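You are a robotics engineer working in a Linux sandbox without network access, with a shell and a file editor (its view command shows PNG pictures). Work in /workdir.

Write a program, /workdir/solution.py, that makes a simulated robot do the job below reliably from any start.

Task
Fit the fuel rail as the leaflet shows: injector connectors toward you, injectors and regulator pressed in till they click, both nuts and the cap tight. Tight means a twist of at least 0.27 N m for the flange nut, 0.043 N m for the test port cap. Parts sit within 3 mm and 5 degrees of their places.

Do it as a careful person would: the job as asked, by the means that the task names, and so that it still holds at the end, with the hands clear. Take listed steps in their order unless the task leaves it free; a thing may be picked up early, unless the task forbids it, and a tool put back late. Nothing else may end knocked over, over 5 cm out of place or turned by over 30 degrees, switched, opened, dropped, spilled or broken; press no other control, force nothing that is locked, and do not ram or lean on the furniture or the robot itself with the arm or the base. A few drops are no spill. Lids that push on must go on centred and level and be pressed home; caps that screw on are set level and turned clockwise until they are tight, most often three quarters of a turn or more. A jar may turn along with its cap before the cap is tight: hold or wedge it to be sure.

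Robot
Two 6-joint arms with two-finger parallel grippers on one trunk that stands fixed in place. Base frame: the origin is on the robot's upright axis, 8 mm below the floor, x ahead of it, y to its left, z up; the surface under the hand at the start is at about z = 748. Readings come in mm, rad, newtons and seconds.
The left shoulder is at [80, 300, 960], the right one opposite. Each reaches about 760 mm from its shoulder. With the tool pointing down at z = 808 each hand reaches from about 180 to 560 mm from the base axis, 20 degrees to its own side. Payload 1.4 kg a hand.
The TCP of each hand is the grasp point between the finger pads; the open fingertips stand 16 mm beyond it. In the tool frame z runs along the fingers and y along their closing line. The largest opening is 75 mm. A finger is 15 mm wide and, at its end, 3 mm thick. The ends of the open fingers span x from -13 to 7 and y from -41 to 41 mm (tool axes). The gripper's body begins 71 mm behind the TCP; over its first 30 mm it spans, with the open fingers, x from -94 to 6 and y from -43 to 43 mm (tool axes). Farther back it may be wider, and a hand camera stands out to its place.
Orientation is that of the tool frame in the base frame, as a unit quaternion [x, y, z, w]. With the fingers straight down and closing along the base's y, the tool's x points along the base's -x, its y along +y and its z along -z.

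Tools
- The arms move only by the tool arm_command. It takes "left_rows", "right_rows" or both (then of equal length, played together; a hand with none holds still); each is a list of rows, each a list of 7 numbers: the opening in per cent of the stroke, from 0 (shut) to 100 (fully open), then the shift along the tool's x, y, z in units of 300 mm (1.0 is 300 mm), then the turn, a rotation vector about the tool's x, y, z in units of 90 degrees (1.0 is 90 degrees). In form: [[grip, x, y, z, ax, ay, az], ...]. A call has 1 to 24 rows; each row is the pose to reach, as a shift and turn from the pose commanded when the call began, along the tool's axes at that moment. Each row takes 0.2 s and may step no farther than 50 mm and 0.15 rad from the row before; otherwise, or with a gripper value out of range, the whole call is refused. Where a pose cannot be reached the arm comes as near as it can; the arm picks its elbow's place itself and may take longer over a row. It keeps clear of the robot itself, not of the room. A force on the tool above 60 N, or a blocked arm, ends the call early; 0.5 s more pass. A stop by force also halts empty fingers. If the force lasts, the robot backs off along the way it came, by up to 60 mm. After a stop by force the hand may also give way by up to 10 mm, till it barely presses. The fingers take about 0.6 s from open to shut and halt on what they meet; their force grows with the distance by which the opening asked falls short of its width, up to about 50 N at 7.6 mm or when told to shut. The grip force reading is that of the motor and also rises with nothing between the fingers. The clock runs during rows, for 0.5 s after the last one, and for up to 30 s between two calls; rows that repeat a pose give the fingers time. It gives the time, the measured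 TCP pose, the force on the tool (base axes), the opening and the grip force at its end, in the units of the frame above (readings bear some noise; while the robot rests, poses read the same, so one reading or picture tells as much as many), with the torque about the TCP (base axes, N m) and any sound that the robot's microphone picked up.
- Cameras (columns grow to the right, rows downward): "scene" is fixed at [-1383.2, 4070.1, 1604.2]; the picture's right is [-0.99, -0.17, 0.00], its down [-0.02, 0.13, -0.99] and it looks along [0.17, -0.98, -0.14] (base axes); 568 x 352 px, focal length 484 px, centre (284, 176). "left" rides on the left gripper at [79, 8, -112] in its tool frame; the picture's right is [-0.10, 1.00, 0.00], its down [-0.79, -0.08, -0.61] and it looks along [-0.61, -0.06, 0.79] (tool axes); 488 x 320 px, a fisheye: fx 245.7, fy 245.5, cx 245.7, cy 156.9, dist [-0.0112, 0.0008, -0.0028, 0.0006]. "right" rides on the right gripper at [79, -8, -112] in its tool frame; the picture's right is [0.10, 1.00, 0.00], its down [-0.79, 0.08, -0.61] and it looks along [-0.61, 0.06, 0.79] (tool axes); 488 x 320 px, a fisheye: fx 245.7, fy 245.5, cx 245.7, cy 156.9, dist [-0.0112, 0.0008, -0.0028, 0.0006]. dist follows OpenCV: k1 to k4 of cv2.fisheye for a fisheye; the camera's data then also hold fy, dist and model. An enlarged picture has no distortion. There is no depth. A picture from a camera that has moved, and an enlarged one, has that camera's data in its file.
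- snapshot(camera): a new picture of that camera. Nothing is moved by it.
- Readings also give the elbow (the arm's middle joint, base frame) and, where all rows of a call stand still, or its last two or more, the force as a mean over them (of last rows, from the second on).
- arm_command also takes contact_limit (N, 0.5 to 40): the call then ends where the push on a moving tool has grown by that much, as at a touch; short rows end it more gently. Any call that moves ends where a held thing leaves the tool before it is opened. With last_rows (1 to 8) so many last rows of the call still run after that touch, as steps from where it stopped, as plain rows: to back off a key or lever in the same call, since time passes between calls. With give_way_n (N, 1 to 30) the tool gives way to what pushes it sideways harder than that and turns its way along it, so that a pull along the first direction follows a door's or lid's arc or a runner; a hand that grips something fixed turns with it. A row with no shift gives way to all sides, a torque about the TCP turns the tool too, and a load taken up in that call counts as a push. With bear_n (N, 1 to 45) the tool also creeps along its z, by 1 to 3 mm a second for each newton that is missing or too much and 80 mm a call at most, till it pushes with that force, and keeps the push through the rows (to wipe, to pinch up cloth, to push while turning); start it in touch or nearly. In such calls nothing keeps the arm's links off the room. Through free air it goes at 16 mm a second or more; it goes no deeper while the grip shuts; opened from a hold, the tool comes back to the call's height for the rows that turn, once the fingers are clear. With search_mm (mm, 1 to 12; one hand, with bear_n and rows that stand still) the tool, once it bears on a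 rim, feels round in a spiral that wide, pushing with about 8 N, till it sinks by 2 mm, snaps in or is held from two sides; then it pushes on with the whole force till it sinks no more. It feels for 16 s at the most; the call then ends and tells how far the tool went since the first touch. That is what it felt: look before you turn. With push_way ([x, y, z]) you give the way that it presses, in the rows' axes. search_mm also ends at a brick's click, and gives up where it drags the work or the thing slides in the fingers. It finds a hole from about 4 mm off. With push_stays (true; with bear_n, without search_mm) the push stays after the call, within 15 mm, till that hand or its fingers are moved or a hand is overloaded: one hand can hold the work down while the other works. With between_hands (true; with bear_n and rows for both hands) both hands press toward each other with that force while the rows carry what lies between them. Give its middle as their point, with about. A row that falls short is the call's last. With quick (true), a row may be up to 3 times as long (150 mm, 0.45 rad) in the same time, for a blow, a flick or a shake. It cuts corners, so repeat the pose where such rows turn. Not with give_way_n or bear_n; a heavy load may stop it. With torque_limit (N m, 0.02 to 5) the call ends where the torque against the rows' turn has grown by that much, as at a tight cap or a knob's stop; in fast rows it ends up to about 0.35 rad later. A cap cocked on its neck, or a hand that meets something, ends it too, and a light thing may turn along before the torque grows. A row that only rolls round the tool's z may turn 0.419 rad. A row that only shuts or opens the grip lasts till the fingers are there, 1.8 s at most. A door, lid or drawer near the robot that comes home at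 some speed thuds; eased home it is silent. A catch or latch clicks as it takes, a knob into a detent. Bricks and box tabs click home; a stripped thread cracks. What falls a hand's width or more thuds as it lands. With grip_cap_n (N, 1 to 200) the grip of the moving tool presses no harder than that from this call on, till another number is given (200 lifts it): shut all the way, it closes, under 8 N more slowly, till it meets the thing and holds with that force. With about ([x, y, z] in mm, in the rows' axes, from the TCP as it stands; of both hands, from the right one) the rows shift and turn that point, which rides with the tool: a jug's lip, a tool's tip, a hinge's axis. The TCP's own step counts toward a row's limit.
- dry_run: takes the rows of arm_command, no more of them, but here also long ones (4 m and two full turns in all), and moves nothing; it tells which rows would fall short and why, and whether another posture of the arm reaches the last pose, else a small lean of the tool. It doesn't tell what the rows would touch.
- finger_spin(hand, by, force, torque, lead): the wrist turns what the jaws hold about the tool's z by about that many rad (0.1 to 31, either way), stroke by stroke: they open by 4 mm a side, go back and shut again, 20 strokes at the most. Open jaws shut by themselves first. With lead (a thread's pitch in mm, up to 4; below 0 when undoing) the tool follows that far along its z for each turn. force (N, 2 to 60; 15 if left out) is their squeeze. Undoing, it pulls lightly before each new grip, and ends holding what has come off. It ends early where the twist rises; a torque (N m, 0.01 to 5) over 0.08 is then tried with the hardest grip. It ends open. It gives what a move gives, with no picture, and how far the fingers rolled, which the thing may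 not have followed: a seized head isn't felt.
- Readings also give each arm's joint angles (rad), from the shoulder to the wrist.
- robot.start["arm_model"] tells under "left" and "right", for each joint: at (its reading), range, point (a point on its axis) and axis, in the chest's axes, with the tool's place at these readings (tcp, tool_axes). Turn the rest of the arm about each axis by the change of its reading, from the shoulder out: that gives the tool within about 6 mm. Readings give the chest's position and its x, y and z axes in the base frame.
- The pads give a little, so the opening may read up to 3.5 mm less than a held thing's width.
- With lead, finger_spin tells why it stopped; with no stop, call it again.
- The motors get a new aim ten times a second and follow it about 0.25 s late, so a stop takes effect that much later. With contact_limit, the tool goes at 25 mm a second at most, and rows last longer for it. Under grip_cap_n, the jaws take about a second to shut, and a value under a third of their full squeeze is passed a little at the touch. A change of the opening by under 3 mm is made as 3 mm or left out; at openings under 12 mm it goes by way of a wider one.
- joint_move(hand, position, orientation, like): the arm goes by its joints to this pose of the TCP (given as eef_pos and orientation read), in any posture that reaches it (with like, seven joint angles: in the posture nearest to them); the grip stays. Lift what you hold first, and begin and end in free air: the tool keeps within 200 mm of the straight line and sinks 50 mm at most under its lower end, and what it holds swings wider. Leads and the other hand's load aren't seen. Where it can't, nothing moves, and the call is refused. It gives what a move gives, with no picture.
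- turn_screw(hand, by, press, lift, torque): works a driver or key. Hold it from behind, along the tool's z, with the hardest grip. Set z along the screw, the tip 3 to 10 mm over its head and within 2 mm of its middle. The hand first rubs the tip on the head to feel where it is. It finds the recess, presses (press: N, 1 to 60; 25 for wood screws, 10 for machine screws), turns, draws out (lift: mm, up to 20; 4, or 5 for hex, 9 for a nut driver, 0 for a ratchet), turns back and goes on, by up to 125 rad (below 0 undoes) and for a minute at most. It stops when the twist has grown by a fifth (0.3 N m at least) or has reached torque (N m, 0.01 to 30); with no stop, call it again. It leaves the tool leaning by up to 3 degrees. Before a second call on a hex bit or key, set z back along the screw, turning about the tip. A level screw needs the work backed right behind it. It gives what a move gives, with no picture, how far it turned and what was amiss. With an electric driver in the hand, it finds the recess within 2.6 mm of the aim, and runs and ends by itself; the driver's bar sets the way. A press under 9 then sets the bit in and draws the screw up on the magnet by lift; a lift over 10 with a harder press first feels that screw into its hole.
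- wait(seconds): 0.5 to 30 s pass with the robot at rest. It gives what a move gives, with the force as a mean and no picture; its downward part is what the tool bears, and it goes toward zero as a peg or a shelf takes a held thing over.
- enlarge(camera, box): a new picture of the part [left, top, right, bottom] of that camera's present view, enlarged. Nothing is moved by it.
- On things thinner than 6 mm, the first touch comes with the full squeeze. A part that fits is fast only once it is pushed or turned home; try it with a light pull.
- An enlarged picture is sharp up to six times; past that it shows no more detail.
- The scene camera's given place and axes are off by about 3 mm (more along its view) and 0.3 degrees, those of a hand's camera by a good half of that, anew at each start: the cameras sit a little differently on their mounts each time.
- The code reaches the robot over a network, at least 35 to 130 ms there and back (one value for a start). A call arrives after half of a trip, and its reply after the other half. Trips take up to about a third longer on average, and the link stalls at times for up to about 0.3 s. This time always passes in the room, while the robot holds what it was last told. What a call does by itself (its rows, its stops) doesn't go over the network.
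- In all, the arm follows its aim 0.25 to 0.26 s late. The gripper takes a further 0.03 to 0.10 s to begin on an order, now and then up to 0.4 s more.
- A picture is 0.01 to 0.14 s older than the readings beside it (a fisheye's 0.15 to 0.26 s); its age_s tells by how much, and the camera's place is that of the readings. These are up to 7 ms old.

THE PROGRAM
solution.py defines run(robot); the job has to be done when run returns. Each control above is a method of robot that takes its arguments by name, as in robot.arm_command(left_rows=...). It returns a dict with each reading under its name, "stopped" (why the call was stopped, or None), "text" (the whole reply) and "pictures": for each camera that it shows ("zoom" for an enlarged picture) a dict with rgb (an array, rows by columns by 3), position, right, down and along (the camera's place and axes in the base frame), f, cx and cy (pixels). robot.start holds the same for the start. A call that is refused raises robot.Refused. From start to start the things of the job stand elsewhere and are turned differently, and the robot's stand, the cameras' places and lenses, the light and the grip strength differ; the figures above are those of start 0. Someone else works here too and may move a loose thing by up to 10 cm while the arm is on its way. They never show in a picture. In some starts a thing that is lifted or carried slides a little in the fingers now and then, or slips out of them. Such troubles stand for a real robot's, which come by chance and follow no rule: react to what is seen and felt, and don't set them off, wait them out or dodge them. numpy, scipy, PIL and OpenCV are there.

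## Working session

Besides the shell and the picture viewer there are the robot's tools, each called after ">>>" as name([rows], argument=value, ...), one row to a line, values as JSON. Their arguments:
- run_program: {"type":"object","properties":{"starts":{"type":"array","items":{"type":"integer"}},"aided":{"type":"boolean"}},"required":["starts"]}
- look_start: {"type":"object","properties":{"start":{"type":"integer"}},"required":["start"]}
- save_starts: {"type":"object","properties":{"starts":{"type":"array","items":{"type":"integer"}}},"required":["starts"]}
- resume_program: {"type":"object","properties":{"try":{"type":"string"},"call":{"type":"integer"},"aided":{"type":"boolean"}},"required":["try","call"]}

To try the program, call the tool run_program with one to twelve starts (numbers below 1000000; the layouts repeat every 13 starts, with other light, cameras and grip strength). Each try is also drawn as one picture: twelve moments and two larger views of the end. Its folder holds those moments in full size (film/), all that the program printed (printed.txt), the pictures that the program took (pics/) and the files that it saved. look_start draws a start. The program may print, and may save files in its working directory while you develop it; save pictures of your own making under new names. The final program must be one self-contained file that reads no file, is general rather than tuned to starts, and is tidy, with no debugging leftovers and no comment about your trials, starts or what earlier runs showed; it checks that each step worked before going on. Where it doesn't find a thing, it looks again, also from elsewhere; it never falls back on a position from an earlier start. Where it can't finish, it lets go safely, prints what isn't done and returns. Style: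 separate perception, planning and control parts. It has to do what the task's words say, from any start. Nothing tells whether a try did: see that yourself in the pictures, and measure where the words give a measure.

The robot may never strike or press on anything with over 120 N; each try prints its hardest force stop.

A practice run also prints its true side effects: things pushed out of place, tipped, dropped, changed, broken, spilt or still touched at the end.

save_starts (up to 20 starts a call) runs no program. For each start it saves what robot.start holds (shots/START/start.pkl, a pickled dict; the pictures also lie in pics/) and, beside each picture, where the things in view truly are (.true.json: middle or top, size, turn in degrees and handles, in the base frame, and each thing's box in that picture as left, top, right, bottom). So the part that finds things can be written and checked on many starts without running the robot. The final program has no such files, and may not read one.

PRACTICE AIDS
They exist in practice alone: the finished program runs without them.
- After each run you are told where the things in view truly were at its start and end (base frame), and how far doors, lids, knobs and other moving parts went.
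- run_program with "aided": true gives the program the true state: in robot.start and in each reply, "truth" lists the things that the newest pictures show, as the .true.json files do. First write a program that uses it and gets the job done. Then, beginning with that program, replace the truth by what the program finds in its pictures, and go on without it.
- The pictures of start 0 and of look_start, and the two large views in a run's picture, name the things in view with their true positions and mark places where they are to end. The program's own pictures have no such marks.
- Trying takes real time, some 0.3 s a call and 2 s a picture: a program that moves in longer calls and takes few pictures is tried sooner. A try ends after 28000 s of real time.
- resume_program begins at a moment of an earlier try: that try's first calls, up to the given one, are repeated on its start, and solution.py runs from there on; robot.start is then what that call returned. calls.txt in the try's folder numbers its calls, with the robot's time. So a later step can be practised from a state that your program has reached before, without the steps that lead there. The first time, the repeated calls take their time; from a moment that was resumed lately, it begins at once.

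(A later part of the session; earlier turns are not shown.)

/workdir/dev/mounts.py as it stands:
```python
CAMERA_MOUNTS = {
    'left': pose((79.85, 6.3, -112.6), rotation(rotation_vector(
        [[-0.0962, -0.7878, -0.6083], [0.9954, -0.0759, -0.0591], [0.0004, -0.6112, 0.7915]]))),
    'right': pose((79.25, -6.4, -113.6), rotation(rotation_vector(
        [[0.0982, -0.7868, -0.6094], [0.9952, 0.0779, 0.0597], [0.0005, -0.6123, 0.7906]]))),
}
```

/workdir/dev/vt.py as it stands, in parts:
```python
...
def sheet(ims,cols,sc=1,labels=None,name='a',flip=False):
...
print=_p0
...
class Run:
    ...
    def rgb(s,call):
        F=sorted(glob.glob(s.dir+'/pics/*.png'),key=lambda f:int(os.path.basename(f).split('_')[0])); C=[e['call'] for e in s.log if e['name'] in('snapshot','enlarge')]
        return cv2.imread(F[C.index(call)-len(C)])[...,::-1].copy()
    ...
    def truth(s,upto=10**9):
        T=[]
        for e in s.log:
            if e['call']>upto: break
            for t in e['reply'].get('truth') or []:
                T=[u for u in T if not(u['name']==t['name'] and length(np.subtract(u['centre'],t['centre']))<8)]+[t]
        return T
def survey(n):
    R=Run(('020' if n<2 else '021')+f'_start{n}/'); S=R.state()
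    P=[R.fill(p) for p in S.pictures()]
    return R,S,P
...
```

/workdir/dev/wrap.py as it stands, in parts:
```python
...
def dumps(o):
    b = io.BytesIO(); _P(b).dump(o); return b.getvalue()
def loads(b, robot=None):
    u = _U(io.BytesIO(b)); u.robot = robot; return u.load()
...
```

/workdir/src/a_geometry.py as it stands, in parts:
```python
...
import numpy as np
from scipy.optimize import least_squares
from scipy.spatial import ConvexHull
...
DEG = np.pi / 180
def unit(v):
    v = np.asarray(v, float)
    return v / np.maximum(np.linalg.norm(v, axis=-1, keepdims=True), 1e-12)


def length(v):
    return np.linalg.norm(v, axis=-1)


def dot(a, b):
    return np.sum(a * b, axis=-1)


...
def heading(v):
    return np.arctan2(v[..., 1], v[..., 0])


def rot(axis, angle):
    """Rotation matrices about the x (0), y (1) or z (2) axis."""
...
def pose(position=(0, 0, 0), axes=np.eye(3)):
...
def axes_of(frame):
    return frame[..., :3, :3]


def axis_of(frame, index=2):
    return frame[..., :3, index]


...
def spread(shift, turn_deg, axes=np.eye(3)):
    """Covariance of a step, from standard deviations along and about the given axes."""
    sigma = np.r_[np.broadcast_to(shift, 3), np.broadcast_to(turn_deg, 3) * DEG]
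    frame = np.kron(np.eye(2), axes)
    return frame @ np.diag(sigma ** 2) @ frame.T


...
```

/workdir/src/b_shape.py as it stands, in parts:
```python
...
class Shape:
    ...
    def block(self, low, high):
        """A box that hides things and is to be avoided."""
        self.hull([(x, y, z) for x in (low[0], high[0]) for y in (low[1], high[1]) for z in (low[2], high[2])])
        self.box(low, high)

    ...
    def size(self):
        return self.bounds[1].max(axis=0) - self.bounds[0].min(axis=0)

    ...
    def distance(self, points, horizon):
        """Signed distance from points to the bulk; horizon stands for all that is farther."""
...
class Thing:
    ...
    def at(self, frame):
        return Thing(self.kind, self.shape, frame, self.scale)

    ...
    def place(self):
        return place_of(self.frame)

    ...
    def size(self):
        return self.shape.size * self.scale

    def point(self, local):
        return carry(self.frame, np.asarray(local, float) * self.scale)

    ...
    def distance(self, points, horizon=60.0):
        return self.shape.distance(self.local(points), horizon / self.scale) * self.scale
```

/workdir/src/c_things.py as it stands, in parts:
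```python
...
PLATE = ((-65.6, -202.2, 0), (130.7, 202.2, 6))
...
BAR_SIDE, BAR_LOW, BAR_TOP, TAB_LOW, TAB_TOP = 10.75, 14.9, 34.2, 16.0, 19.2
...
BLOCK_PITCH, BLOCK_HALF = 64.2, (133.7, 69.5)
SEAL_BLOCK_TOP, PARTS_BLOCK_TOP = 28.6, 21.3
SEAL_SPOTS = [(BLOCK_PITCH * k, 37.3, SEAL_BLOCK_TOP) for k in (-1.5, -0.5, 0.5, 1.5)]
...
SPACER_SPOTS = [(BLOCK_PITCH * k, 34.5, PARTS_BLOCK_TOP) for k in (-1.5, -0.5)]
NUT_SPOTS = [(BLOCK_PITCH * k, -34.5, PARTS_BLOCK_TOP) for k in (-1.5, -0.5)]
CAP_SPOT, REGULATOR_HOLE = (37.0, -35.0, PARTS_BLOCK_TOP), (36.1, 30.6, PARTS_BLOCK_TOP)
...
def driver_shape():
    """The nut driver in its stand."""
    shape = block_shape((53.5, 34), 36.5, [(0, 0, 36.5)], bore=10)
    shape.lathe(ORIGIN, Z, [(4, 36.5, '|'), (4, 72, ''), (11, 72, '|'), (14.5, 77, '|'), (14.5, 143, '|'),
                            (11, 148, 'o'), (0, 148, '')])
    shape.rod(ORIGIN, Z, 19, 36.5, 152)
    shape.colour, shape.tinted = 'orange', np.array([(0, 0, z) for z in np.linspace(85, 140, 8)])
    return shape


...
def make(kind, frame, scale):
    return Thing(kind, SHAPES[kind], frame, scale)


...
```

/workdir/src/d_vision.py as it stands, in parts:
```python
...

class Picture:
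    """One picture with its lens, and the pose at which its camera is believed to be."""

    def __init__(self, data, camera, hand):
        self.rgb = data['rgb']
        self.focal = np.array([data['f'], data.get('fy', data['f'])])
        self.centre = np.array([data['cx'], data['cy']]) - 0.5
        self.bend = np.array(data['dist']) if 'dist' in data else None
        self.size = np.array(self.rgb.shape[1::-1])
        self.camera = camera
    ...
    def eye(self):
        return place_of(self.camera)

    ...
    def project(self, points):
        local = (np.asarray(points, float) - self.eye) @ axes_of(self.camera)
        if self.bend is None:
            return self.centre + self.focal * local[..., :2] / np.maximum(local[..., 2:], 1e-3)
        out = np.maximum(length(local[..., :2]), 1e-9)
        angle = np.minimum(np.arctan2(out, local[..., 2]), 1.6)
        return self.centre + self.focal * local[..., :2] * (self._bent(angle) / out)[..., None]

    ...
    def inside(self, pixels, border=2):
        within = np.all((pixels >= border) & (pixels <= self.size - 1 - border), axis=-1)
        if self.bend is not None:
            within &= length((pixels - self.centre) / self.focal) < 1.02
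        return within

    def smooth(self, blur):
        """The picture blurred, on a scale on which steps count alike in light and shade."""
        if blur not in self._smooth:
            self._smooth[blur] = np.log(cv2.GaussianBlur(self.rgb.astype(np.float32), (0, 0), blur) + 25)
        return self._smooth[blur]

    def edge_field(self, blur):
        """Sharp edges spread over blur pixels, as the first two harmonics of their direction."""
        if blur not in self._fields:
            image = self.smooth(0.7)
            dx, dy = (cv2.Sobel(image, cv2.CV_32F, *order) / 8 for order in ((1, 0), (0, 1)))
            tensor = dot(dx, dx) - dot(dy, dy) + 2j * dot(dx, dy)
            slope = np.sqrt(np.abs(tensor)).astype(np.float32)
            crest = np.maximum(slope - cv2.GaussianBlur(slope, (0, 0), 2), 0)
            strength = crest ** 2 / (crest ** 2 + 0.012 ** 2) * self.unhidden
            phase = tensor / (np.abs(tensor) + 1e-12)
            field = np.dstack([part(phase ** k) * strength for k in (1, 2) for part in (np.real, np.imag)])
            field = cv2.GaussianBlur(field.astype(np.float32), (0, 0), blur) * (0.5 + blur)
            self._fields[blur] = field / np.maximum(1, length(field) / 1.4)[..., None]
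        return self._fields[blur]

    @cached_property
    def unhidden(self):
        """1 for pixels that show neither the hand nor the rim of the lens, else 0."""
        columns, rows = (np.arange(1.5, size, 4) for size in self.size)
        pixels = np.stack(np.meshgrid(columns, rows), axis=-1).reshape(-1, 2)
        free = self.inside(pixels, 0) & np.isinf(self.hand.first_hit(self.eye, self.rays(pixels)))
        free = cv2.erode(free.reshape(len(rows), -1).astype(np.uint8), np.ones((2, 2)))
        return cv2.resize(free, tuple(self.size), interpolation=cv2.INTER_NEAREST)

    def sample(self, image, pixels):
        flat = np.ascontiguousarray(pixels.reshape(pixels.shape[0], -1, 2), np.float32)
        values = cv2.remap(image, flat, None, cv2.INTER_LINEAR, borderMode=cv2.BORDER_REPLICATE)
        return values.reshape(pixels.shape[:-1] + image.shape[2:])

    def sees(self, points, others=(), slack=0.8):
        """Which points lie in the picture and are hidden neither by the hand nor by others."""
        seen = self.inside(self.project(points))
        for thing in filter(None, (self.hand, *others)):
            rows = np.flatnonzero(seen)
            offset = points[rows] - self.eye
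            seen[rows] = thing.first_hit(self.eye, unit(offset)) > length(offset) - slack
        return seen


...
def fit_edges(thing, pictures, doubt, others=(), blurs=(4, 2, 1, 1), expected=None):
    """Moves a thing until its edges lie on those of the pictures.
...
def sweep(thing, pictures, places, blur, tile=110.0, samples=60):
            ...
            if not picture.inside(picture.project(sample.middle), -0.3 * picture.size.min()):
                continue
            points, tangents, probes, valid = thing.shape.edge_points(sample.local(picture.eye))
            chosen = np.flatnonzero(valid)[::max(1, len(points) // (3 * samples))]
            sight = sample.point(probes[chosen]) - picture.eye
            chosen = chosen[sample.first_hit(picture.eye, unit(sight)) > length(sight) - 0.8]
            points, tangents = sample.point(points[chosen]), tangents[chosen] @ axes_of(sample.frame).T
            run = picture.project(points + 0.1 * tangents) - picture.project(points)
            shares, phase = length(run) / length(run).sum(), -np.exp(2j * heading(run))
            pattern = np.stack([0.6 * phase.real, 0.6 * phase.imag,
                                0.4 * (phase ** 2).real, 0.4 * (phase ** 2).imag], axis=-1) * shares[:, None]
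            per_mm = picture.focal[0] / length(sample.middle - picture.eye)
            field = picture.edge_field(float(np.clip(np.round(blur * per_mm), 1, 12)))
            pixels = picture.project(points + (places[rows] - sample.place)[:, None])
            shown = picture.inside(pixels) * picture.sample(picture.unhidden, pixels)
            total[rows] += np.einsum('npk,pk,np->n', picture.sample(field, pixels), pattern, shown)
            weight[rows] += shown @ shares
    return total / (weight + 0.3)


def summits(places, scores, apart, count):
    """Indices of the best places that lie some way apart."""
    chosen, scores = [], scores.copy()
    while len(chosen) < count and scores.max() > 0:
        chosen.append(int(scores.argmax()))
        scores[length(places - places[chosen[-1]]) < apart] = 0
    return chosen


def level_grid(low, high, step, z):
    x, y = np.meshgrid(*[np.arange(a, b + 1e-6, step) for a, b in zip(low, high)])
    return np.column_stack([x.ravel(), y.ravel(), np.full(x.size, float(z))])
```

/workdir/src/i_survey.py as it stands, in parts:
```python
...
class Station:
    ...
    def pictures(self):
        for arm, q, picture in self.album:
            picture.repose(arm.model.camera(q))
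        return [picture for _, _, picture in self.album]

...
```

View /workdir/pics/a.png

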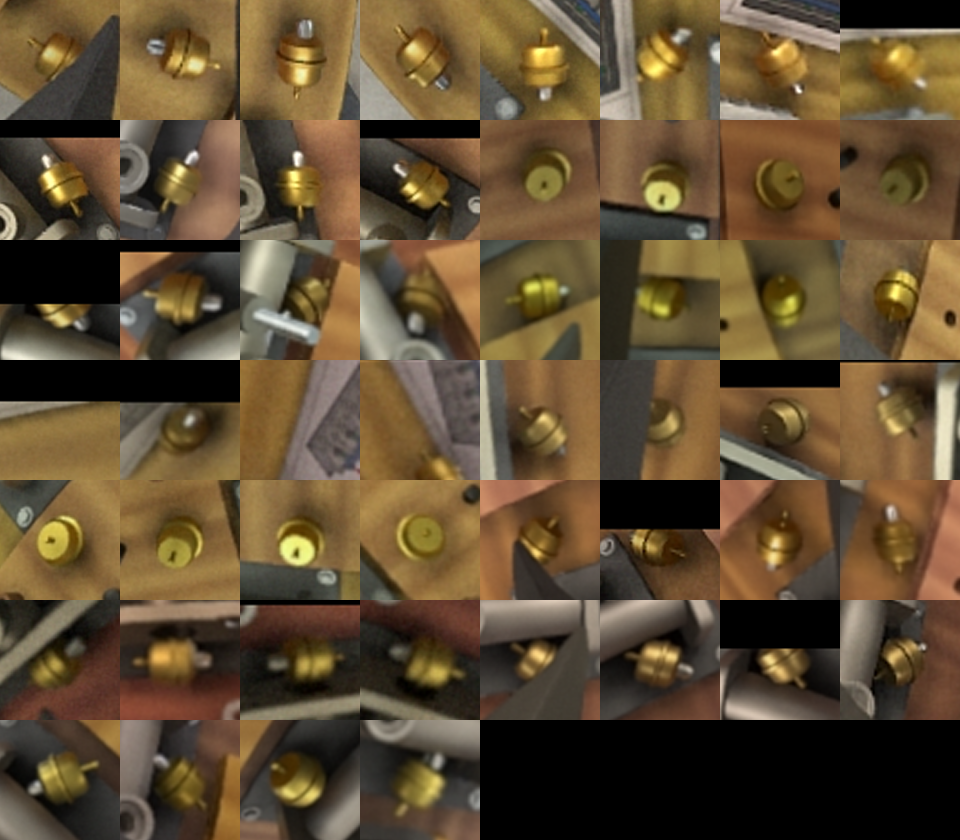

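```bash
cd /workdir && python3 - <<'E'
s=open('src/d_vision.py').read()
a=s.index("            image = self.smooth(0.7)\n            dx, dy"); b=s.index("        return self._fields[blur]")
s=s[:a]+"            self._fields[blur] = spread_edges(edge_directions(self.smooth(0.7)) * self.unhidden[..., None], blur)\n"+s[b:]
s=s.replace('''        """Sharp edges spread over blur pixels, as the first two harmonics of their direction."""
''','')
s=s.replace('''class Picture:
''','''def edge_directions(image):
    """The sharp edges of an image, as the first two harmonics of their direction."""
    dx, dy = (cv2.Sobel(image, cv2.CV_32F, *order) / 8 for order in ((1, 0), (0, 1)))
    tensor = dot(dx, dx) - dot(dy, dy) + 2j * dot(dx, dy)
    slope = np.sqrt(np.abs(tensor)).astype(np.float32)
    crest = np.maximum(slope - cv2.GaussianBlur(slope, (0, 0), 2), 0)
    strength = crest ** 2 / (crest ** 2 + 0.012 ** 2)
    phase = tensor / (np.abs(tensor) + 1e-12)
    return np.dstack([part(phase ** k) * strength for k in (1, 2) for part in (np.real, np.imag)]).astype(np.float32)


def spread_edges(field, blur):
    field = cv2.GaussianBlur(field, (0, 0), blur) * (0.5 + blur)
    return field / np.maximum(1, length(field) / 1.4)[..., None]


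def edge_pattern(run):
    """Weights for edge_directions that pick out edges which run this way."""
    phase = -np.exp(2j * heading(run))
    return np.stack([0.6 * phase.real, 0.6 * phase.imag, 0.4 * (phase ** 2).real, 0.4 * (phase ** 2).imag], axis=-1)


class Picture:
''',1)
s=s.replace('''            shares, phase = length(run) / length(run).sum(), -np.exp(2j * heading(run))
            pattern = np.stack([0.6 * phase.real, 0.6 * phase.imag,
                                0.4 * (phase ** 2).real, 0.4 * (phase ** 2).imag], axis=-1) * shares[:, None]
''','''            shares = length(run) / length(run).sum()
            pattern = edge_pattern(run) * shares[:, None]
''')
s=s.replace('''    @cached_property
    def unhidden(self):''','''    def tint(self, colour):
        """From 0 to 1, how clearly each pixel has the colour."""
        if colour not in self._fields:
            r, g, b = np.moveaxis(cv2.GaussianBlur(self.rgb.astype(np.float32), (0, 0), 0.7), -1, 0)
            excess = {'green': (g - np.maximum(r, 0.9 * b)) / (g + 15) - 0.14,
                      'red': (r - 1.5 * np.maximum(g, b)) / (r + 15) - 0.15}[colour]
            self._fields[colour] = np.clip(excess / 0.14, 0, 1)
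        return self._fields[colour]

    @cached_property
    def unhidden(self):''')
s=s.replace('''        flat = np.ascontiguousarray(pixels.reshape(pixels.shape[0], -1, 2), np.float32)
        values = cv2.remap(image, flat, None, cv2.INTER_LINEAR, borderMode=cv2.BORDER_REPLICATE)
        return values.reshape(pixels.shape[:-1] + image.shape[2:])
''','''        count = pixels.size // 2
        flat = np.zeros((count // 256 + 1, 256, 2), np.float32)
        flat.reshape(-1, 2)[:count] = pixels.reshape(-1, 2)
        values = cv2.remap(image, flat, None, cv2.INTER_LINEAR, borderMode=cv2.BORDER_REPLICATE)
        return values.reshape((-1,) + image.shape[2:])[:count].reshape(pixels.shape[:-1] + image.shape[2:])

    def shows(self, pixels):
        return self.inside(pixels) & (self.sample(self.unhidden, pixels) > 0)
''')
s=s.replace("shown = picture.inside(pixels) * picture.sample(picture.unhidden, pixels)","shown = picture.shows(pixels)")
open('src/d_vision.py','w').write(s)
E
cat > src/f_search.py <<'E'
TABLE_LOW, TABLE_HIGH = np.array([190.0, -700.0]), np.array([940.0, 700.0])


class PlanView:
    """The pictures' edges as seen from straight above, sharp for what lies at one height."""

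    STEP = 2.0

    def __init__(self, pictures, z):
        self.places = level_grid(TABLE_LOW, TABLE_HIGH, self.STEP, z)
        self.size = tuple(((TABLE_HIGH - TABLE_LOW) // self.STEP + 1).astype(int)[::-1])
        total, weights = np.zeros(self.size + (4,), np.float32), np.zeros(self.size, np.float32)
        for picture in pictures:
            pixels, sight = picture.project(self.places), picture.eye - self.places
            weight = picture.shows(pixels) * np.clip(sight[:, 2] * 300 ** 2 / length(sight) ** 3, 0, 1) ** 2
            weight = cv2.erode(weight.reshape(self.size).astype(np.float32), np.ones((3, 3)))
            image = picture.sample(picture.smooth(0.7), pixels).reshape(self.size + (3,))
            total += edge_directions(image) * weight[..., None]
            weights += weight
        self.field = spread_edges(total / (weights[..., None] + 0.02), 1.5)
        self.spectrum = fft.rfft2(self.field, (768, 512), axes=(0, 1))

    def matches(self, thing, height, yaws, count):
        """The thing at the places and yaws at which its level edges of that height match best."""
        edges = thing.shape.edges
        edges = edges[(np.abs(edges[:, 2] - height) < 1) & (np.abs(edges[:, 5]) < 0.01) & (edges[:, 8] == 0)]
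        best, best_yaw = np.zeros(len(self.places)), np.zeros(len(self.places))
        for yaw in yaws:
            points, run = (part @ rot(2, yaw).T for part in (edges[:, :3] * thing.scale, edges[:, 3:6]))
            template = np.zeros((768, 512, 4), np.float32)
            column, row = np.rint(-points[:, :2] / self.STEP).astype(int).T
            np.add.at(template, (row, column), edge_pattern(run) / len(edges))
            scores = fft.irfft2(np.einsum('ijk,ijk->ij', self.spectrum, fft.rfft2(template, axes=(0, 1))))
            scores = scores[:self.size[0], :self.size[1]].ravel()
            best_yaw[scores > best] = yaw
            best = np.maximum(best, scores)
        self.best = best  #dev
        return [thing.at(pose(self.places[i] - height * thing.scale * Z, rot(2, best_yaw[i])))
                for i in summits(self.places, best, 12, count)]
E
sed -i 's/^from scipy.optimize import least_squares/from scipy import fft\nfrom scipy.optimize import least_squares/' src/a_geometry.py
cat > dev/t.py <<'E'
exec(open('/workdir/dev/vt.py').read())
ims=[]
for n in (0,4,7):
    R,S,P=survey(n); M=S.world.manifold; s=M.scale; T={t['name']:np.array(t['centre']) for t in R.truth()}
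    for kind,h,name,sc in (('seal block',SEAL_BLOCK_TOP,'injector block',s),('parts block',PARTS_BLOCK_TOP,'rail parts block',s),('driver',36.5,'nut driver stand',s),('rail',BAR_TOP,'fuel rail',s),('leaflet',0,'leaflet',.93)):
        t=time.time(); V=PlanView(P,M.place[2]+h*s); t1=time.time()
        C=V.matches(make(kind,np.eye(4),sc),h,np.arange(0,360,3)*DEG,6)
        print(n,kind,'%.1f %.1f'%(t1-t,time.time()-t1),[int(length((c.place-T[name])[:2])) for c in C],V.best.max())
        if kind in('seal block','leaflet'): ims.append(np.clip(length(V.field[...,:2])*255,0,255).astype(np.uint8)[::-1,::-1].T[::-1,::-1][::-1,::-1])
sheet(ims,2,.9)
E
python3 dev/t.py
```

```text
0 seal block 1.9 0.9 [2, 282, 365, 567, 322, 220] 0.5001740455627441
0 parts block 1.8 1.0 [1, 568, 39, 13, 25, 27] 0.6893397569656372
0 driver 1.6 1.0 [351, 1, 340, 329, 534, 498] 0.5294337868690491
0 rail 1.7 1.0 [25, 24, 21, 36, 32, 46] 0.6922249794006348
0 leaflet 1.7 0.9 [776, 764, 773, 767, 757, 760] 0.9732202291488647
4 seal block 1.9 0.9 [1, 63, 23, 65, 15, 374] 0.6701645851135254
4 parts block 1.6 0.9 [3, 581, 31, 581, 581, 11] 0.7234089374542236
4 driver 1.6 0.9 [5, 474, 494, 446, 463, 434] 0.5129413604736328
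4 rail 1.6 0.9 [28, 27, 23, 36, 32, 46] 0.754753828048706
4 leaflet 1.6 0.8 [719, 728, 736, 745, 724, 714] 0.9893686771392822
7 seal block 1.8 0.8 [4, 583, 585, 292, 63, 582] 0.5790102481842041
7 parts block 1.5 0.9 [6, 574, 17, 20, 29, 41] 0.7519940137863159
7 driver 1.5 0.8 [7, 404, 398, 174, 1048, 138] 0.4824521541595459
7 rail 1.5 0.8 [21, 20, 28, 38, 26, 49] 0.731474757194519
7 leaflet 1.6 0.9 [92, 92, 94, 93, 666, 676] 0.9163545370101929
```

View /workdir/pics/a.png

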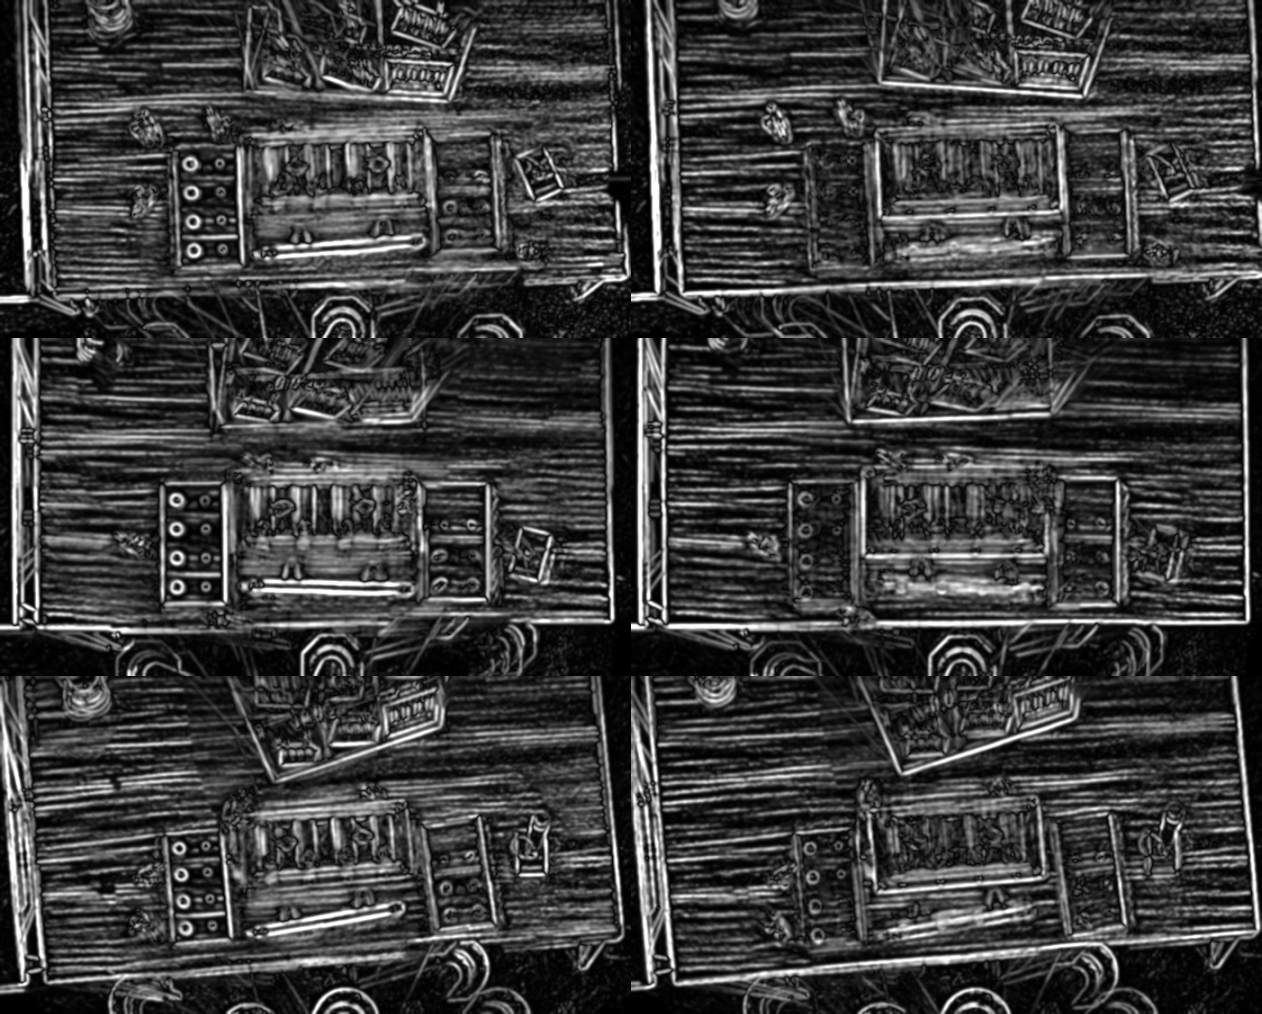

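```bash
cd /workdir && python3 - <<'E'
s=open('src/f_search.py').read()
s=s.replace("def matches(self, thing, height, yaws, count):","def matches(self, thing, height, yaws, allowed, count):")
s=s.replace("        self.best = best  #dev\n","        best[~allowed(self.places)] = 0\n")
s+='''

def best_views(pictures, points, others, count):
    """The pictures that show most of the points, from near and from above."""
    merits = []
    for picture in pictures:
        sight = picture.eye - points.mean(axis=0)
        merits.append(picture.sees(points, others, 3).mean() * (0.3 + unit(sight)[2]) / length(sight))
    return [pictures[i] for i in np.argsort(merits)[::-1][:count] if merits[i] > 0]


def upright_doubt(shift, yaw_deg):
    """Covariance of the pose of a thing that stands on a known surface."""
    return spread((shift, shift, 0.7), (0.2, 0.2, yaw_deg))


def load_of(block):
    """The small parts at their spots on a block."""
    spots = {'seal block': [('seal', spot) for spot in SEAL_SPOTS],
             'parts block': [('spacer', spot) for spot in SPACER_SPOTS] + [('nut', spot) for spot in NUT_SPOTS]
             + [('cap', CAP_SPOT)]}.get(block.kind, [])
    return [make(kind, pose(block.point(spot), axes_of(block.frame)), block.scale) for kind, spot in spots]


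def find_standing(kind, pictures, manifold, others):
    """Searches the table for one of the big things; None if it isn't seen."""
    height, least = {'seal block': (SEAL_BLOCK_TOP, 0.35), 'parts block': (PARTS_BLOCK_TOP, 0.35),
                     'rail': (BAR_TOP, 0.35), 'driver': (STAND_TOP, 0.35), 'leaflet': (0, 0.3)}[kind]
    leaflet = kind == 'leaflet'

    def allowed(places):
        local = manifold.local(places)
        behind = (local[:, 0] > PLATE[1][0] + 30) & (np.abs(local[:, 1]) < 350)
        return np.all([thing.distance(places) > 5 for thing in others], axis=0) & (behind | (not leaflet))

    plan = PlanView(pictures, manifold.place[2] + height * manifold.scale)
    starts = plan.matches(make(kind, np.eye(4), 0.93 if leaflet else manifold.scale), height,
                          (np.arange(-45, 46, 2) if leaflet else np.arange(0, 360, 3)) * DEG, allowed, 5)
    if leaflet:
        starts = [make(kind, start.frame, scale) for start in starts for scale in (0.88, 0.93, 0.98)]
    else:
        starts += [start.at(start.frame @ pose(axes=rot(2, np.pi))) for start in starts]
    found = []
    for start in starts:
        views = best_views(pictures, start.point(start.shape.edges[::40, :3]), others, 6)
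        if views:
            fit = fit_edges(start, views, upright_doubt(10, 3), others, blurs=(3, 2, 1, 0.8))
            parts = [fit_edges(part, views, upright_doubt(2, 20), blurs=(1.5, 0.8)).match for part in load_of(fit.thing)]
            found.append((min(1, fit.count / 200) * np.mean([fit.match] * (len(parts) + 1) + parts), fit.thing))
    dbg(kind, np.array([f[0] for f in found]))  #dev
    score, thing = max(found, key=lambda pair: pair[0], default=(0, None))
    return thing if score > least else None


def seen_share(pictures, places, others, evidence):
    """The mean of evidence(picture, pixels, distances) over the pictures that show each place."""
    total, count = np.zeros(len(places)), np.zeros(len(places))
    for picture in pictures:
        distances = length(places - picture.eye)
        rows = np.flatnonzero(picture.shows(picture.project(places)) & (distances < 600))
        rows = rows[picture.sees(places[rows], others, hand=False)]
        weight = np.minimum(330 / distances[rows], 1) ** 2
        total[rows] += weight * evidence(picture, picture.project(places[rows]), distances[rows])
        count[rows] += weight
    return total / (count + 0.7)


def green_spots(pictures, table, others, count):
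    """Places above the table that look green in all pictures, the clearest first."""
    places = []
    for picture in pictures:
        _, _, sizes, middles = cv2.connectedComponentsWithStats((picture.tint('green') > 0.5).astype(np.uint8))
        rays = picture.rays(middles[1:][sizes[1:, 4] > 5])
        rays = rays[rays[:, 2] < -0.2]
        places += [picture.eye + rays * (table + z - picture.eye[2]) / rays[:, 2:] for z in range(8, 130, 3)]
    places = np.vstack(places)
    places = places[((places[:, :2] > TABLE_LOW) & (places[:, :2] < TABLE_HIGH)).all(axis=1)]
    places = places[np.all([thing.distance(places) > 3 for thing in others], axis=0)]
    scores = seen_share(pictures, places, others, lambda picture, pixels, _: picture.sample(
        cv2.GaussianBlur(picture.tint('green'), (0, 0), 3), pixels))
    dbg('green', scores[summits(places, scores, 30, count)])  #dev
    return places[summits(places, scores - 0.2, 30, count)]


def round_spots(pictures, places, radius, others, count):
    """The places at which the outline of a ball shows best in all pictures."""
    angles = np.arange(16) * np.pi / 8
    ring = np.column_stack([np.cos(angles), np.sin(angles)])
    pattern = np.column_stack([np.cos(2 * angles), np.sin(2 * angles)]) / len(ring)

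    def outline(picture, pixels, distances):
        rim = pixels[:, None] + (radius * picture.focal[0] / distances)[:, None, None] * ring
        return np.einsum('npk,pk->n', picture.sample(picture.edge_field(1.5)[..., :2], rim), pattern)

    places = places[np.all([thing.distance(places) > 0.7 * radius for thing in others], axis=0)]
    scores = seen_share(pictures, places, others, outline)
    dbg('round', scores[summits(places, scores, 1.5 * radius, count)])  #dev
    return places[summits(places, scores, 1.5 * radius, count)]
'''
open('src/f_search.py','w').write(s)
s=open('src/d_vision.py').read()
s=s.replace("def sees(self, points, others=(), slack=0.8):","def sees(self, points, others=(), slack=0.8, hand=True):").replace("for thing in filter(None, (self.hand, *others)):","for thing in filter(None, (hand and self.hand, *others)):")
open('src/d_vision.py','w').write(s)
s=open('src/c_things.py').read()
s=s.replace("SEAL_BLOCK_TOP, PARTS_BLOCK_TOP = 28.6, 21.3","SEAL_BLOCK_TOP, PARTS_BLOCK_TOP, STAND_TOP = 28.6, 21.3, 36.5").replace("36.5, [(0, 0, 36.5)]","STAND_TOP, [(0, 0, STAND_TOP)]").replace("(4, 36.5, '|')","(4, STAND_TOP, '|')").replace("19, 36.5, 152","19, STAND_TOP, 152")
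open('src/c_things.py','w').write(s)
E
cat > dev/t.py <<'E'
exec(open('/workdir/dev/vt.py').read())
def dbg(k,v): D.append('%s:%s'%(k[:5],' '.join('%.2f'%x for x in (np.sort(v)[::-1][:3] if k not in('green','round') else v[:6]))))
for n in map(int,sys.argv[1:]):
    D=[];t0=time.time()
    R,S,P=survey(n); M=S.world.manifold; s=M.scale; TT=R.truth(); T={t['name']:np.array(t['centre']) for t in TT}
    O=[M]; E=[]
    for kind,name in (('seal block','injector block'),('parts block','rail parts block'),('rail','fuel rail'),('driver','nut driver stand'),('leaflet','leaflet')):
        t=find_standing(kind,P,M,O[:1]+[o for o in O if o.kind in('seal block','parts block')])
        if t: O+=[t]+load_of(t); E.append('%s %d@%d'%(kind[:4],length(((t.middle if kind!='leaflet' else t.point([104,0,0]))-T.get(name,0))[:2]),heading(axis_of(t.frame,0))/DEG))
    t1=time.time(); G=green_spots(P,M.place[2],O,6); I=np.array([t['centre'] for t in TT if 'green' in t['name']]); t2=time.time()
    places=np.vstack([level_grid((230,-620),(800,620),4,M.place[2]+z*s) for z in(18,24,30)])
    Q=round_spots(P,places,19*s,O,8)
    print(n,E,[int(length(I-g).min()) for g in G],[int(length(q-T['pressure regulator'])) for q in Q],'%.0f %.0f %.0f'%(t1-t0,t2-t1,time.time()-t2)); print('    ',*D)
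    pickle.dump(dumps((O,G,Q)),open(f'/tmp/found{n}.pkl','wb'))
E
export OMP_NUM_THREADS=1 OPENBLAS_NUM_THREADS=1; (python3 dev/t.py 0 1 2 3 4 5 6 > /tmp/a.txt 2>&1 & python3 dev/t.py 7 8 9 10 11 12 > /tmp/b.txt 2>&1; wait); cat /tmp/a.txt /tmp/b.txt
```

```text
0 ['seal 0@1', 'part 2@2', 'rail 1@4', 'driv 2@23', 'leaf 32@-4'] [8, 8, 10, 12, 131, 27] [2, 397, 1086, 462, 1088, 1086, 587, 348] 18 0 3
     seal :0.58 0.48 0.44 parts:0.68 0.68 0.54 rail:0.61 0.56 0.47 drive:0.51 0.51 0.42 leafl:0.53 0.51 0.51 green:0.75 0.66 0.64 0.64 0.39 0.37 round:0.21 0.20 0.19 0.19 0.18 0.18
1 ['seal 2@5', 'part 4@2', 'rail 2@10', 'driv 323@89', 'leaf 10@0'] [9, 13, 12, 8, 24, 38] [124, 281, 250, 5, 204, 378, 848, 227] 18 0 3
     seal :0.57 0.48 0.44 parts:0.60 0.60 0.48 rail:0.62 0.61 0.60 drive:0.42 0.42 0.41 leafl:0.55 0.54 0.54 green:0.84 0.72 0.69 0.66 0.49 0.45 round:0.27 0.20 0.18 0.17 0.17 0.16
2 ['seal 1@11', 'part 5@-3', 'rail 4@-1', 'driv 6@176', 'leaf 11@-8'] [9, 10, 4, 9, 29, 39] [1, 115, 504, 187, 254, 232, 487, 321] 18 0 3
     seal :0.63 0.63 0.63 parts:0.63 0.51 0.42 rail:0.59 0.59 0.49 drive:0.58 0.58 0.41 leafl:0.58 0.58 0.58 green:0.72 0.66 0.59 0.57 0.39 0.22 round:0.23 0.20 0.18 0.18 0.18 0.18
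3 ['seal 5@23', 'part 5@-1', 'driv 5@2', 'leaf 9@0'] [12, 9, 13, 12, 142, 59] [329, 931, 191, 915, 172, 338, 942, 948] 17 0 3
     seal :0.59 0.45 0.44 parts:0.66 0.66 0.52 rail:0.32 0.29 0.29 drive:0.64 0.63 0.31 leafl:0.48 0.48 0.44 green:0.81 0.76 0.68 0.62 0.39 0.36 round:0.26 0.26 0.25 0.23 0.21 0.20
4 ['seal 0@0', 'part 3@0', 'rail 0@-1', 'driv 3@-14', 'leaf 11@2'] [13, 9, 8, 4, 36, 39] [6, 282, 95, 606, 848, 221, 335, 201] 18 0 3
     seal :0.55 0.55 0.44 parts:0.56 0.56 0.44 rail:0.55 0.55 0.55 drive:0.53 0.52 0.32 leafl:0.53 0.53 0.52 green:0.78 0.74 0.71 0.64 0.34 0.32 round:0.20 0.20 0.20 0.19 0.19 0.18
5 ['seal 2@11', 'part 4@-1', 'rail 2@-178', 'driv 2@9', 'leaf 5@-1'] [9, 8, 10, 10, 39, 33] [2, 155, 373, 279, 881, 855, 194, 356] 17 0 3
     seal :0.68 0.56 0.49 parts:0.54 0.44 0.33 rail:0.62 0.62 0.55 drive:0.49 0.47 0.37 leafl:0.54 0.54 0.54 green:0.75 0.73 0.66 0.58 0.33 0.24 round:0.38 0.20 0.19 0.17 0.17 0.17
6 ['seal 6@-3', 'part 8@-10', 'rail 7@-4', 'driv 364@77', 'leaf 20@-11'] [14, 15, 4, 4, 41, 41] [817, 561, 538, 281, 398, 643, 313, 606] 16 0 3
     seal :0.56 0.54 0.44 parts:0.54 0.47 0.38 rail:0.63 0.63 0.57 drive:0.40 0.40 0.39 leafl:0.55 0.54 0.54 green:0.84 0.81 0.67 0.52 0.33 0.27 round:0.26 0.26 0.25 0.23 0.21 0.19
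7 ['seal 4@4', 'part 5@8', 'rail 4@9', 'driv 6@0', 'leaf 4@17'] [14, 5, 12, 3, 137, 129] [7, 301, 348, 151, 72, 342, 505, 840] 18 0 3
     seal :0.60 0.50 0.44 parts:0.64 0.51 0.41 rail:0.55 0.55 0.46 drive:0.51 0.51 0.42 leafl:0.53 0.53 0.49 green:0.75 0.68 0.66 0.59 0.57 0.41 round:0.25 0.22 0.22 0.19 0.18 0.17
8 ['seal 1@-1', 'part 1@-2', 'rail 1@-9', 'driv 0@10', 'leaf 873@-23'] [8, 7, 6, 5, 35, 109] [900, 895, 894, 912, 174, 217, 222, 301] 17 0 3
     seal :0.63 0.51 0.46 parts:0.62 0.48 0.40 rail:0.61 0.61 0.51 drive:0.62 0.62 0.45 leafl:0.58 0.56 0.55 green:0.69 0.68 0.67 0.59 0.35 0.28 round:0.24 0.22 0.22 0.20 0.19 0.19
9 ['seal 2@-14', 'part 1@5', 'rail 2@7', 'driv 2@-18', 'leaf 4@8'] [8, 6, 11, 9, 33, 57] [5, 133, 293, 406, 332, 211, 377, 214] 17 0 3
     seal :0.57 0.43 0.42 parts:0.50 0.40 0.33 rail:0.63 0.62 0.62 drive:0.50 0.50 0.37 leafl:0.56 0.54 0.52 green:0.73 0.70 0.66 0.64 0.57 0.57 round:0.24 0.23 0.20 0.19 0.19 0.18
10 ['seal 5@-1', 'part 5@6', 'rail 6@1', 'leaf 826@-7'] [4, 9, 11, 4, 39, 34] [8, 143, 277, 445, 119, 195, 94, 415] 17 0 3
     seal :0.59 0.43 0.37 parts:0.58 0.46 0.40 rail:0.51 0.44 0.41 drive:0.33 0.32 0.32 leafl:0.50 0.50 0.50 green:0.89 0.79 0.69 0.61 0.37 0.34 round:0.34 0.29 0.21 0.20 0.20 0.18
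11 ['seal 3@1', 'part 1@-2', 'rail 3@16', 'driv 3@-147', 'leaf 25@9'] [10, 14, 6, 7, 34, 39] [2, 79, 277, 411, 327, 329, 827, 252] 18 0 3
     seal :0.70 0.70 0.51 parts:0.63 0.53 0.40 rail:0.62 0.52 0.50 drive:0.45 0.45 0.43 leafl:0.53 0.51 0.50 green:0.73 0.72 0.70 0.61 0.34 0.27 round:0.31 0.20 0.19 0.18 0.18 0.17
12 ['seal 1@4', 'part 2@5', 'rail 3@5', 'driv 8@-15', 'leaf 10@18'] [9, 3, 7, 11, 38, 31] [3, 871, 287, 343, 273, 177, 211, 181] 17 0 3
     seal :0.60 0.44 0.41 parts:0.57 0.47 0.36 rail:0.57 0.52 0.52 drive:0.39 0.39 0.38 leafl:0.42 0.40 0.40 green:0.84 0.77 0.74 0.73 0.42 0.40 round:0.25 0.19 0.18 0.18 0.18 0.18
```

```bash
cd /workdir && cat > dev/t.py <<'E'
exec(open('/workdir/dev/vt.py').read())
for n in range(13):
    R,S,P=survey(n); M=S.world.manifold; s=M.scale; TT=R.truth(); T={t['name']:np.array(t['centre']) for t in TT}
    O=loads(pickle.load(open(f'/tmp/found{n}.pkl','rb')))[0]
    def col(pts):
        c=np.vstack([p.sample(p.rgb,p.project(pts))[p.sees(pts,[M])&(length(pts-p.eye)<600)] for p in P]).astype(float)
        return c
    h=col(T['nut driver']+np.array([[0,0,z] for z in (30,40,50)])); t=col(level_grid((350,-600),(650,-560),30,M.place[2]))
    rl=[o for o in O if o.kind=='rail']; b=col(rl[0].point(rl[0].shape.tinted)) if rl else h
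    f=lambda c:'g/r %.2f-%.2f b/r %.2f-%.2f'%(*np.percentile(c[:,1]/(c[:,0]+1),[20,80]),*np.percentile(c[:,2]/(c[:,0]+1),[20,80]))
    print(n,'handle',np.median(h,0),f(h),'table',np.median(t,0),f(t),'rail',np.median(b,0))
E
python3 dev/t.py
```

```text
0 handle [202.5 106.5  39. ] g/r 0.52-0.55 b/r 0.18-0.24 table [145.5 115.   62.5] g/r 0.76-0.80 b/r 0.41-0.46 rail [ 50.5  84.  141. ]
1 handle [133.  58.   0.] g/r 0.43-0.44 b/r 0.00-0.01 table [169.  131.   64.5] g/r 0.72-0.80 b/r 0.34-0.40 rail [ 46.  72. 123.]
2 handle [183.  93.  28.] g/r 0.46-0.53 b/r 0.12-0.22 table [174.  123.5  85. ] g/r 0.69-0.73 b/r 0.47-0.50 rail [ 50.  85. 144.]
3 handle [126.  59.   7.] g/r 0.47-0.59 b/r 0.00-0.15 table [118.  89.  77.] g/r 0.73-0.77 b/r 0.63-0.65 rail [126.  59.   7.]
4 handle [154.   71.   15.5] g/r 0.44-0.48 b/r 0.09-0.15 table [164.  104.5  71. ] g/r 0.62-0.66 b/r 0.42-0.44 rail [ 46.5  89.  153. ]
5 handle [154.5  71.   27.5] g/r 0.43-0.51 b/r 0.14-0.19 table [121.  104.5  63. ] g/r 0.84-0.88 b/r 0.49-0.53 rail [ 69. 116. 164.]
6 handle [177.  66.  29.] g/r 0.35-0.46 b/r 0.13-0.23 table [146. 114.  61.] g/r 0.78-0.81 b/r 0.41-0.44 rail [ 35.   67.  120.5]
7 handle [159.  78.  20.] g/r 0.48-0.52 b/r 0.12-0.21 table [149.5 106.5  62. ] g/r 0.69-0.73 b/r 0.40-0.43 rail [ 59.  97. 146.]
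8 handle [151.   62.5  21.5] g/r 0.39-0.46 b/r 0.11-0.21 table [143. 116.  55.] g/r 0.71-0.84 b/r 0.34-0.40 rail [ 50.  83. 137.]
9 handle [145.  57.   7.] g/r 0.37-0.41 b/r 0.03-0.10 table [137.  93.  56.] g/r 0.66-0.70 b/r 0.37-0.42 rail [ 50.  77. 127.]
10 handle [160.  71.  32.] g/r 0.45-0.48 b/r 0.16-0.23 table [123.5  67.   51. ] g/r 0.52-0.56 b/r 0.39-0.43 rail [ 39.  71. 104.]
11 handle [131.  65.  18.] g/r 0.49-0.53 b/r 0.12-0.18 table [134.  86.  63.] g/r 0.62-0.66 b/r 0.45-0.47 rail [ 46.5  73.5 120. ]
12 handle [138.  51.  20.] g/r 0.37-0.42 b/r 0.10-0.18 table [119.  91.  70.] g/r 0.73-0.76 b/r 0.57-0.59 rail [ 50.5  73.5 125. ]
```

```bash
cd /workdir && python3 - <<'E'
s=open('src/d_vision.py').read()
s=s.replace("""                      'red': (r - 1.5 * np.maximum(g, b)) / (r + 15) - 0.15}[colour]""","""                      'red': (r - 1.5 * np.maximum(g, b)) / (r + 15) - 0.15,
                      'orange': (r - g - b) / (r + 15) - 0.06,
                      'blue': (b - np.maximum(g, 1.4 * r)) / (b + 15) - 0.14}[colour]""")
open('src/d_vision.py','w').write(s)
s=open('src/f_search.py').read()
s=s.replace("        best[~allowed(self.places)] = 0\n","        rows = np.argsort(-best)[:40000]\n        rows = rows[allowed(self.places[rows])]\n")
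s=s.replace("for i in summits(self.places, best, 12, count)]","for i in rows[summits(self.places[rows], best[rows], 12, count)]]")
s=s.replace("""        return np.all([thing.distance(places) > 5 for thing in others], axis=0) & (behind | (not leaflet))
""","""        free = np.all([thing.distance(places) > 5 for thing in others], axis=0)
        if colour:
            free &= tint_share(pictures, places + rise * manifold.scale * Z, others, colour) > 0.45
        return free & (behind | (not leaflet))
""")
s=s.replace("""    height, least = {'seal block': (SEAL_BLOCK_TOP, 0.35), 'parts block': (PARTS_BLOCK_TOP, 0.35),
                     'rail': (BAR_TOP, 0.35), 'driver': (STAND_TOP, 0.35), 'leaflet': (0, 0.3)}[kind]
""","""    height, colour, rise, least = {
        'seal block': (SEAL_BLOCK_TOP, None, 0, 0.45), 'parts block': (PARTS_BLOCK_TOP, None, 0, 0.45),
        'rail': (BAR_TOP, 'blue', -6, 0.4), 'driver': (STAND_TOP, 'orange', 75, 0.25), 'leaflet': (0, None, 0, 0.3)}[kind]
""")
s=s.replace("""    scores = seen_share(pictures, places, others, lambda picture, pixels, _: picture.sample(
        cv2.GaussianBlur(picture.tint('green'), (0, 0), 3), pixels))
""","""    scores = tint_share(pictures, places, others, 'green')
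""")
s=s.replace("""def green_spots(""","""def tint_share(pictures, places, others, colour):
    return seen_share(pictures, places, others, lambda picture, pixels, _: picture.sample(
        cv2.GaussianBlur(picture.tint(colour), (0, 0), 3), pixels))


def green_spots(""")
open('src/f_search.py','w').write(s)
s=open('src/d_vision.py').read()
s=s.replace("while len(chosen) < count and scores.max() > 0:","while len(chosen) < count and scores.max(initial=0) > 0:")
open('src/d_vision.py','w').write(s)
E
cat > dev/ts.py <<'E'
exec(open('/workdir/dev/vt.py').read())
def dbg(k,v): D.append('%s:%s'%(k[:5],' '.join('%.2f'%x for x in np.sort(v)[::-1][:3]))) if k in('rail','driver') else 0
for n in map(int,sys.argv[1:]):
    D=[];t0=time.time()
    R,S,P=survey(n); M=S.world.manifold; s=M.scale; TT=R.truth(); T={t['name']:np.array(t['centre']) for t in TT}
    O=[M]; E=[]
    for kind,name in (('seal block','injector block'),('parts block','rail parts block'),('rail','fuel rail'),('driver','nut driver stand'),('leaflet','leaflet')):
        t=find_standing(kind,P,M,O[:1]+[o for o in O if o.kind in('seal block','parts block')])
        if t: O+=[t]+load_of(t)
        if t and kind in('rail','driver'): E.append('%s %d@%d'%(kind[:4],length((t.middle-T.get(name,0))[:2]),heading(axis_of(t.frame,0))/DEG))
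    G=green_spots(P,M.place[2],O,6)
    places=np.vstack([level_grid((230,-620),(800,620),4,M.place[2]+z*s) for z in(18,24,30)])
    Q=round_spots(P,places,19*s,O,8)
    print(n,E,*D)
    pickle.dump(dumps((O,G,Q)),open(f'/workdir/dev/found{n}.pkl','wb'))
E
cat > dev/par.sh <<'E'
export OMP_NUM_THREADS=1 OPENBLAS_NUM_THREADS=1
(python3 $1 0 1 2 3 4 5 6 > /tmp/a.txt 2>&1 & python3 $1 7 8 9 10 11 12 > /tmp/b.txt 2>&1; wait); cat /tmp/a.txt /tmp/b.txt
E
sh dev/par.sh dev/ts.py
```

```text
0 ['rail 1@4', 'driv 2@-155'] rail:0.61 0.56 0.47 drive:0.52 0.51 0.51
1 ['rail 2@10'] rail:0.62 0.61 0.60 drive:
2 ['rail 4@-1', 'driv 6@176'] rail:0.59 0.59 0.49 drive:0.58 0.58 0.58
3 ['rail 4@-5', 'driv 5@2'] rail:0.63 0.63 0.53 drive:0.64 0.64 0.64
4 ['rail 0@-1', 'driv 3@-14'] rail:0.55 0.55 0.55 drive:0.53 0.53 0.52
5 ['rail 2@-178', 'driv 2@9'] rail:0.62 0.62 0.55 drive:0.52 0.51 0.49
6 ['rail 7@-4', 'driv 9@140'] rail:0.63 0.63 0.57 drive:0.48 0.47 0.47
7 ['rail 4@9', 'driv 6@-179'] rail:0.55 0.55 0.46 drive:0.51 0.51 0.51
8 ['rail 1@-9', 'driv 0@-169'] rail:0.61 0.61 0.51 drive:0.62 0.62 0.62
9 ['rail 2@7', 'driv 2@-18'] rail:0.63 0.62 0.62 drive:0.50 0.50 0.50
10 ['rail 6@1', 'driv 8@172'] rail:0.51 0.44 0.42 drive:0.34 0.33 0.33
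11 ['rail 3@16', 'driv 3@32'] rail:0.62 0.52 0.50 drive:0.45 0.45 0.45
12 ['rail 3@5', 'driv 8@-15'] rail:0.57 0.52 0.52 drive:0.39 0.39 0.39
```

```bash
cd /workdir && cat > dev/t.py <<'E'
exec(open('/workdir/dev/vt.py').read())
R,S,P=survey(1); M=S.world.manifold; T={t['name']:np.array(t['centre']) for t in R.truth()}
c=T['nut driver']+[0,0,35]; print(c,T['rail parts block'])
print([(int(length(c-p.eye)),float(p.sample(p.tint('orange'),p.project(c[None]))[0])) for p in P if p.sees(c[None],[M])[0]])
print(tint_share(P,c[None],[M],'orange'))
E
python3 dev/t.py
```

```text
[ 433. -721.  848.] [ 354. -526.  753.]
[(905, 1.0), (643, 1.0), (804, 1.0), (623, 1.0), (854, 1.0), (739, 1.0), (775, 1.0), (513, 1.0), (615, 1.0), (671, 1.0)]
[0.37]
```

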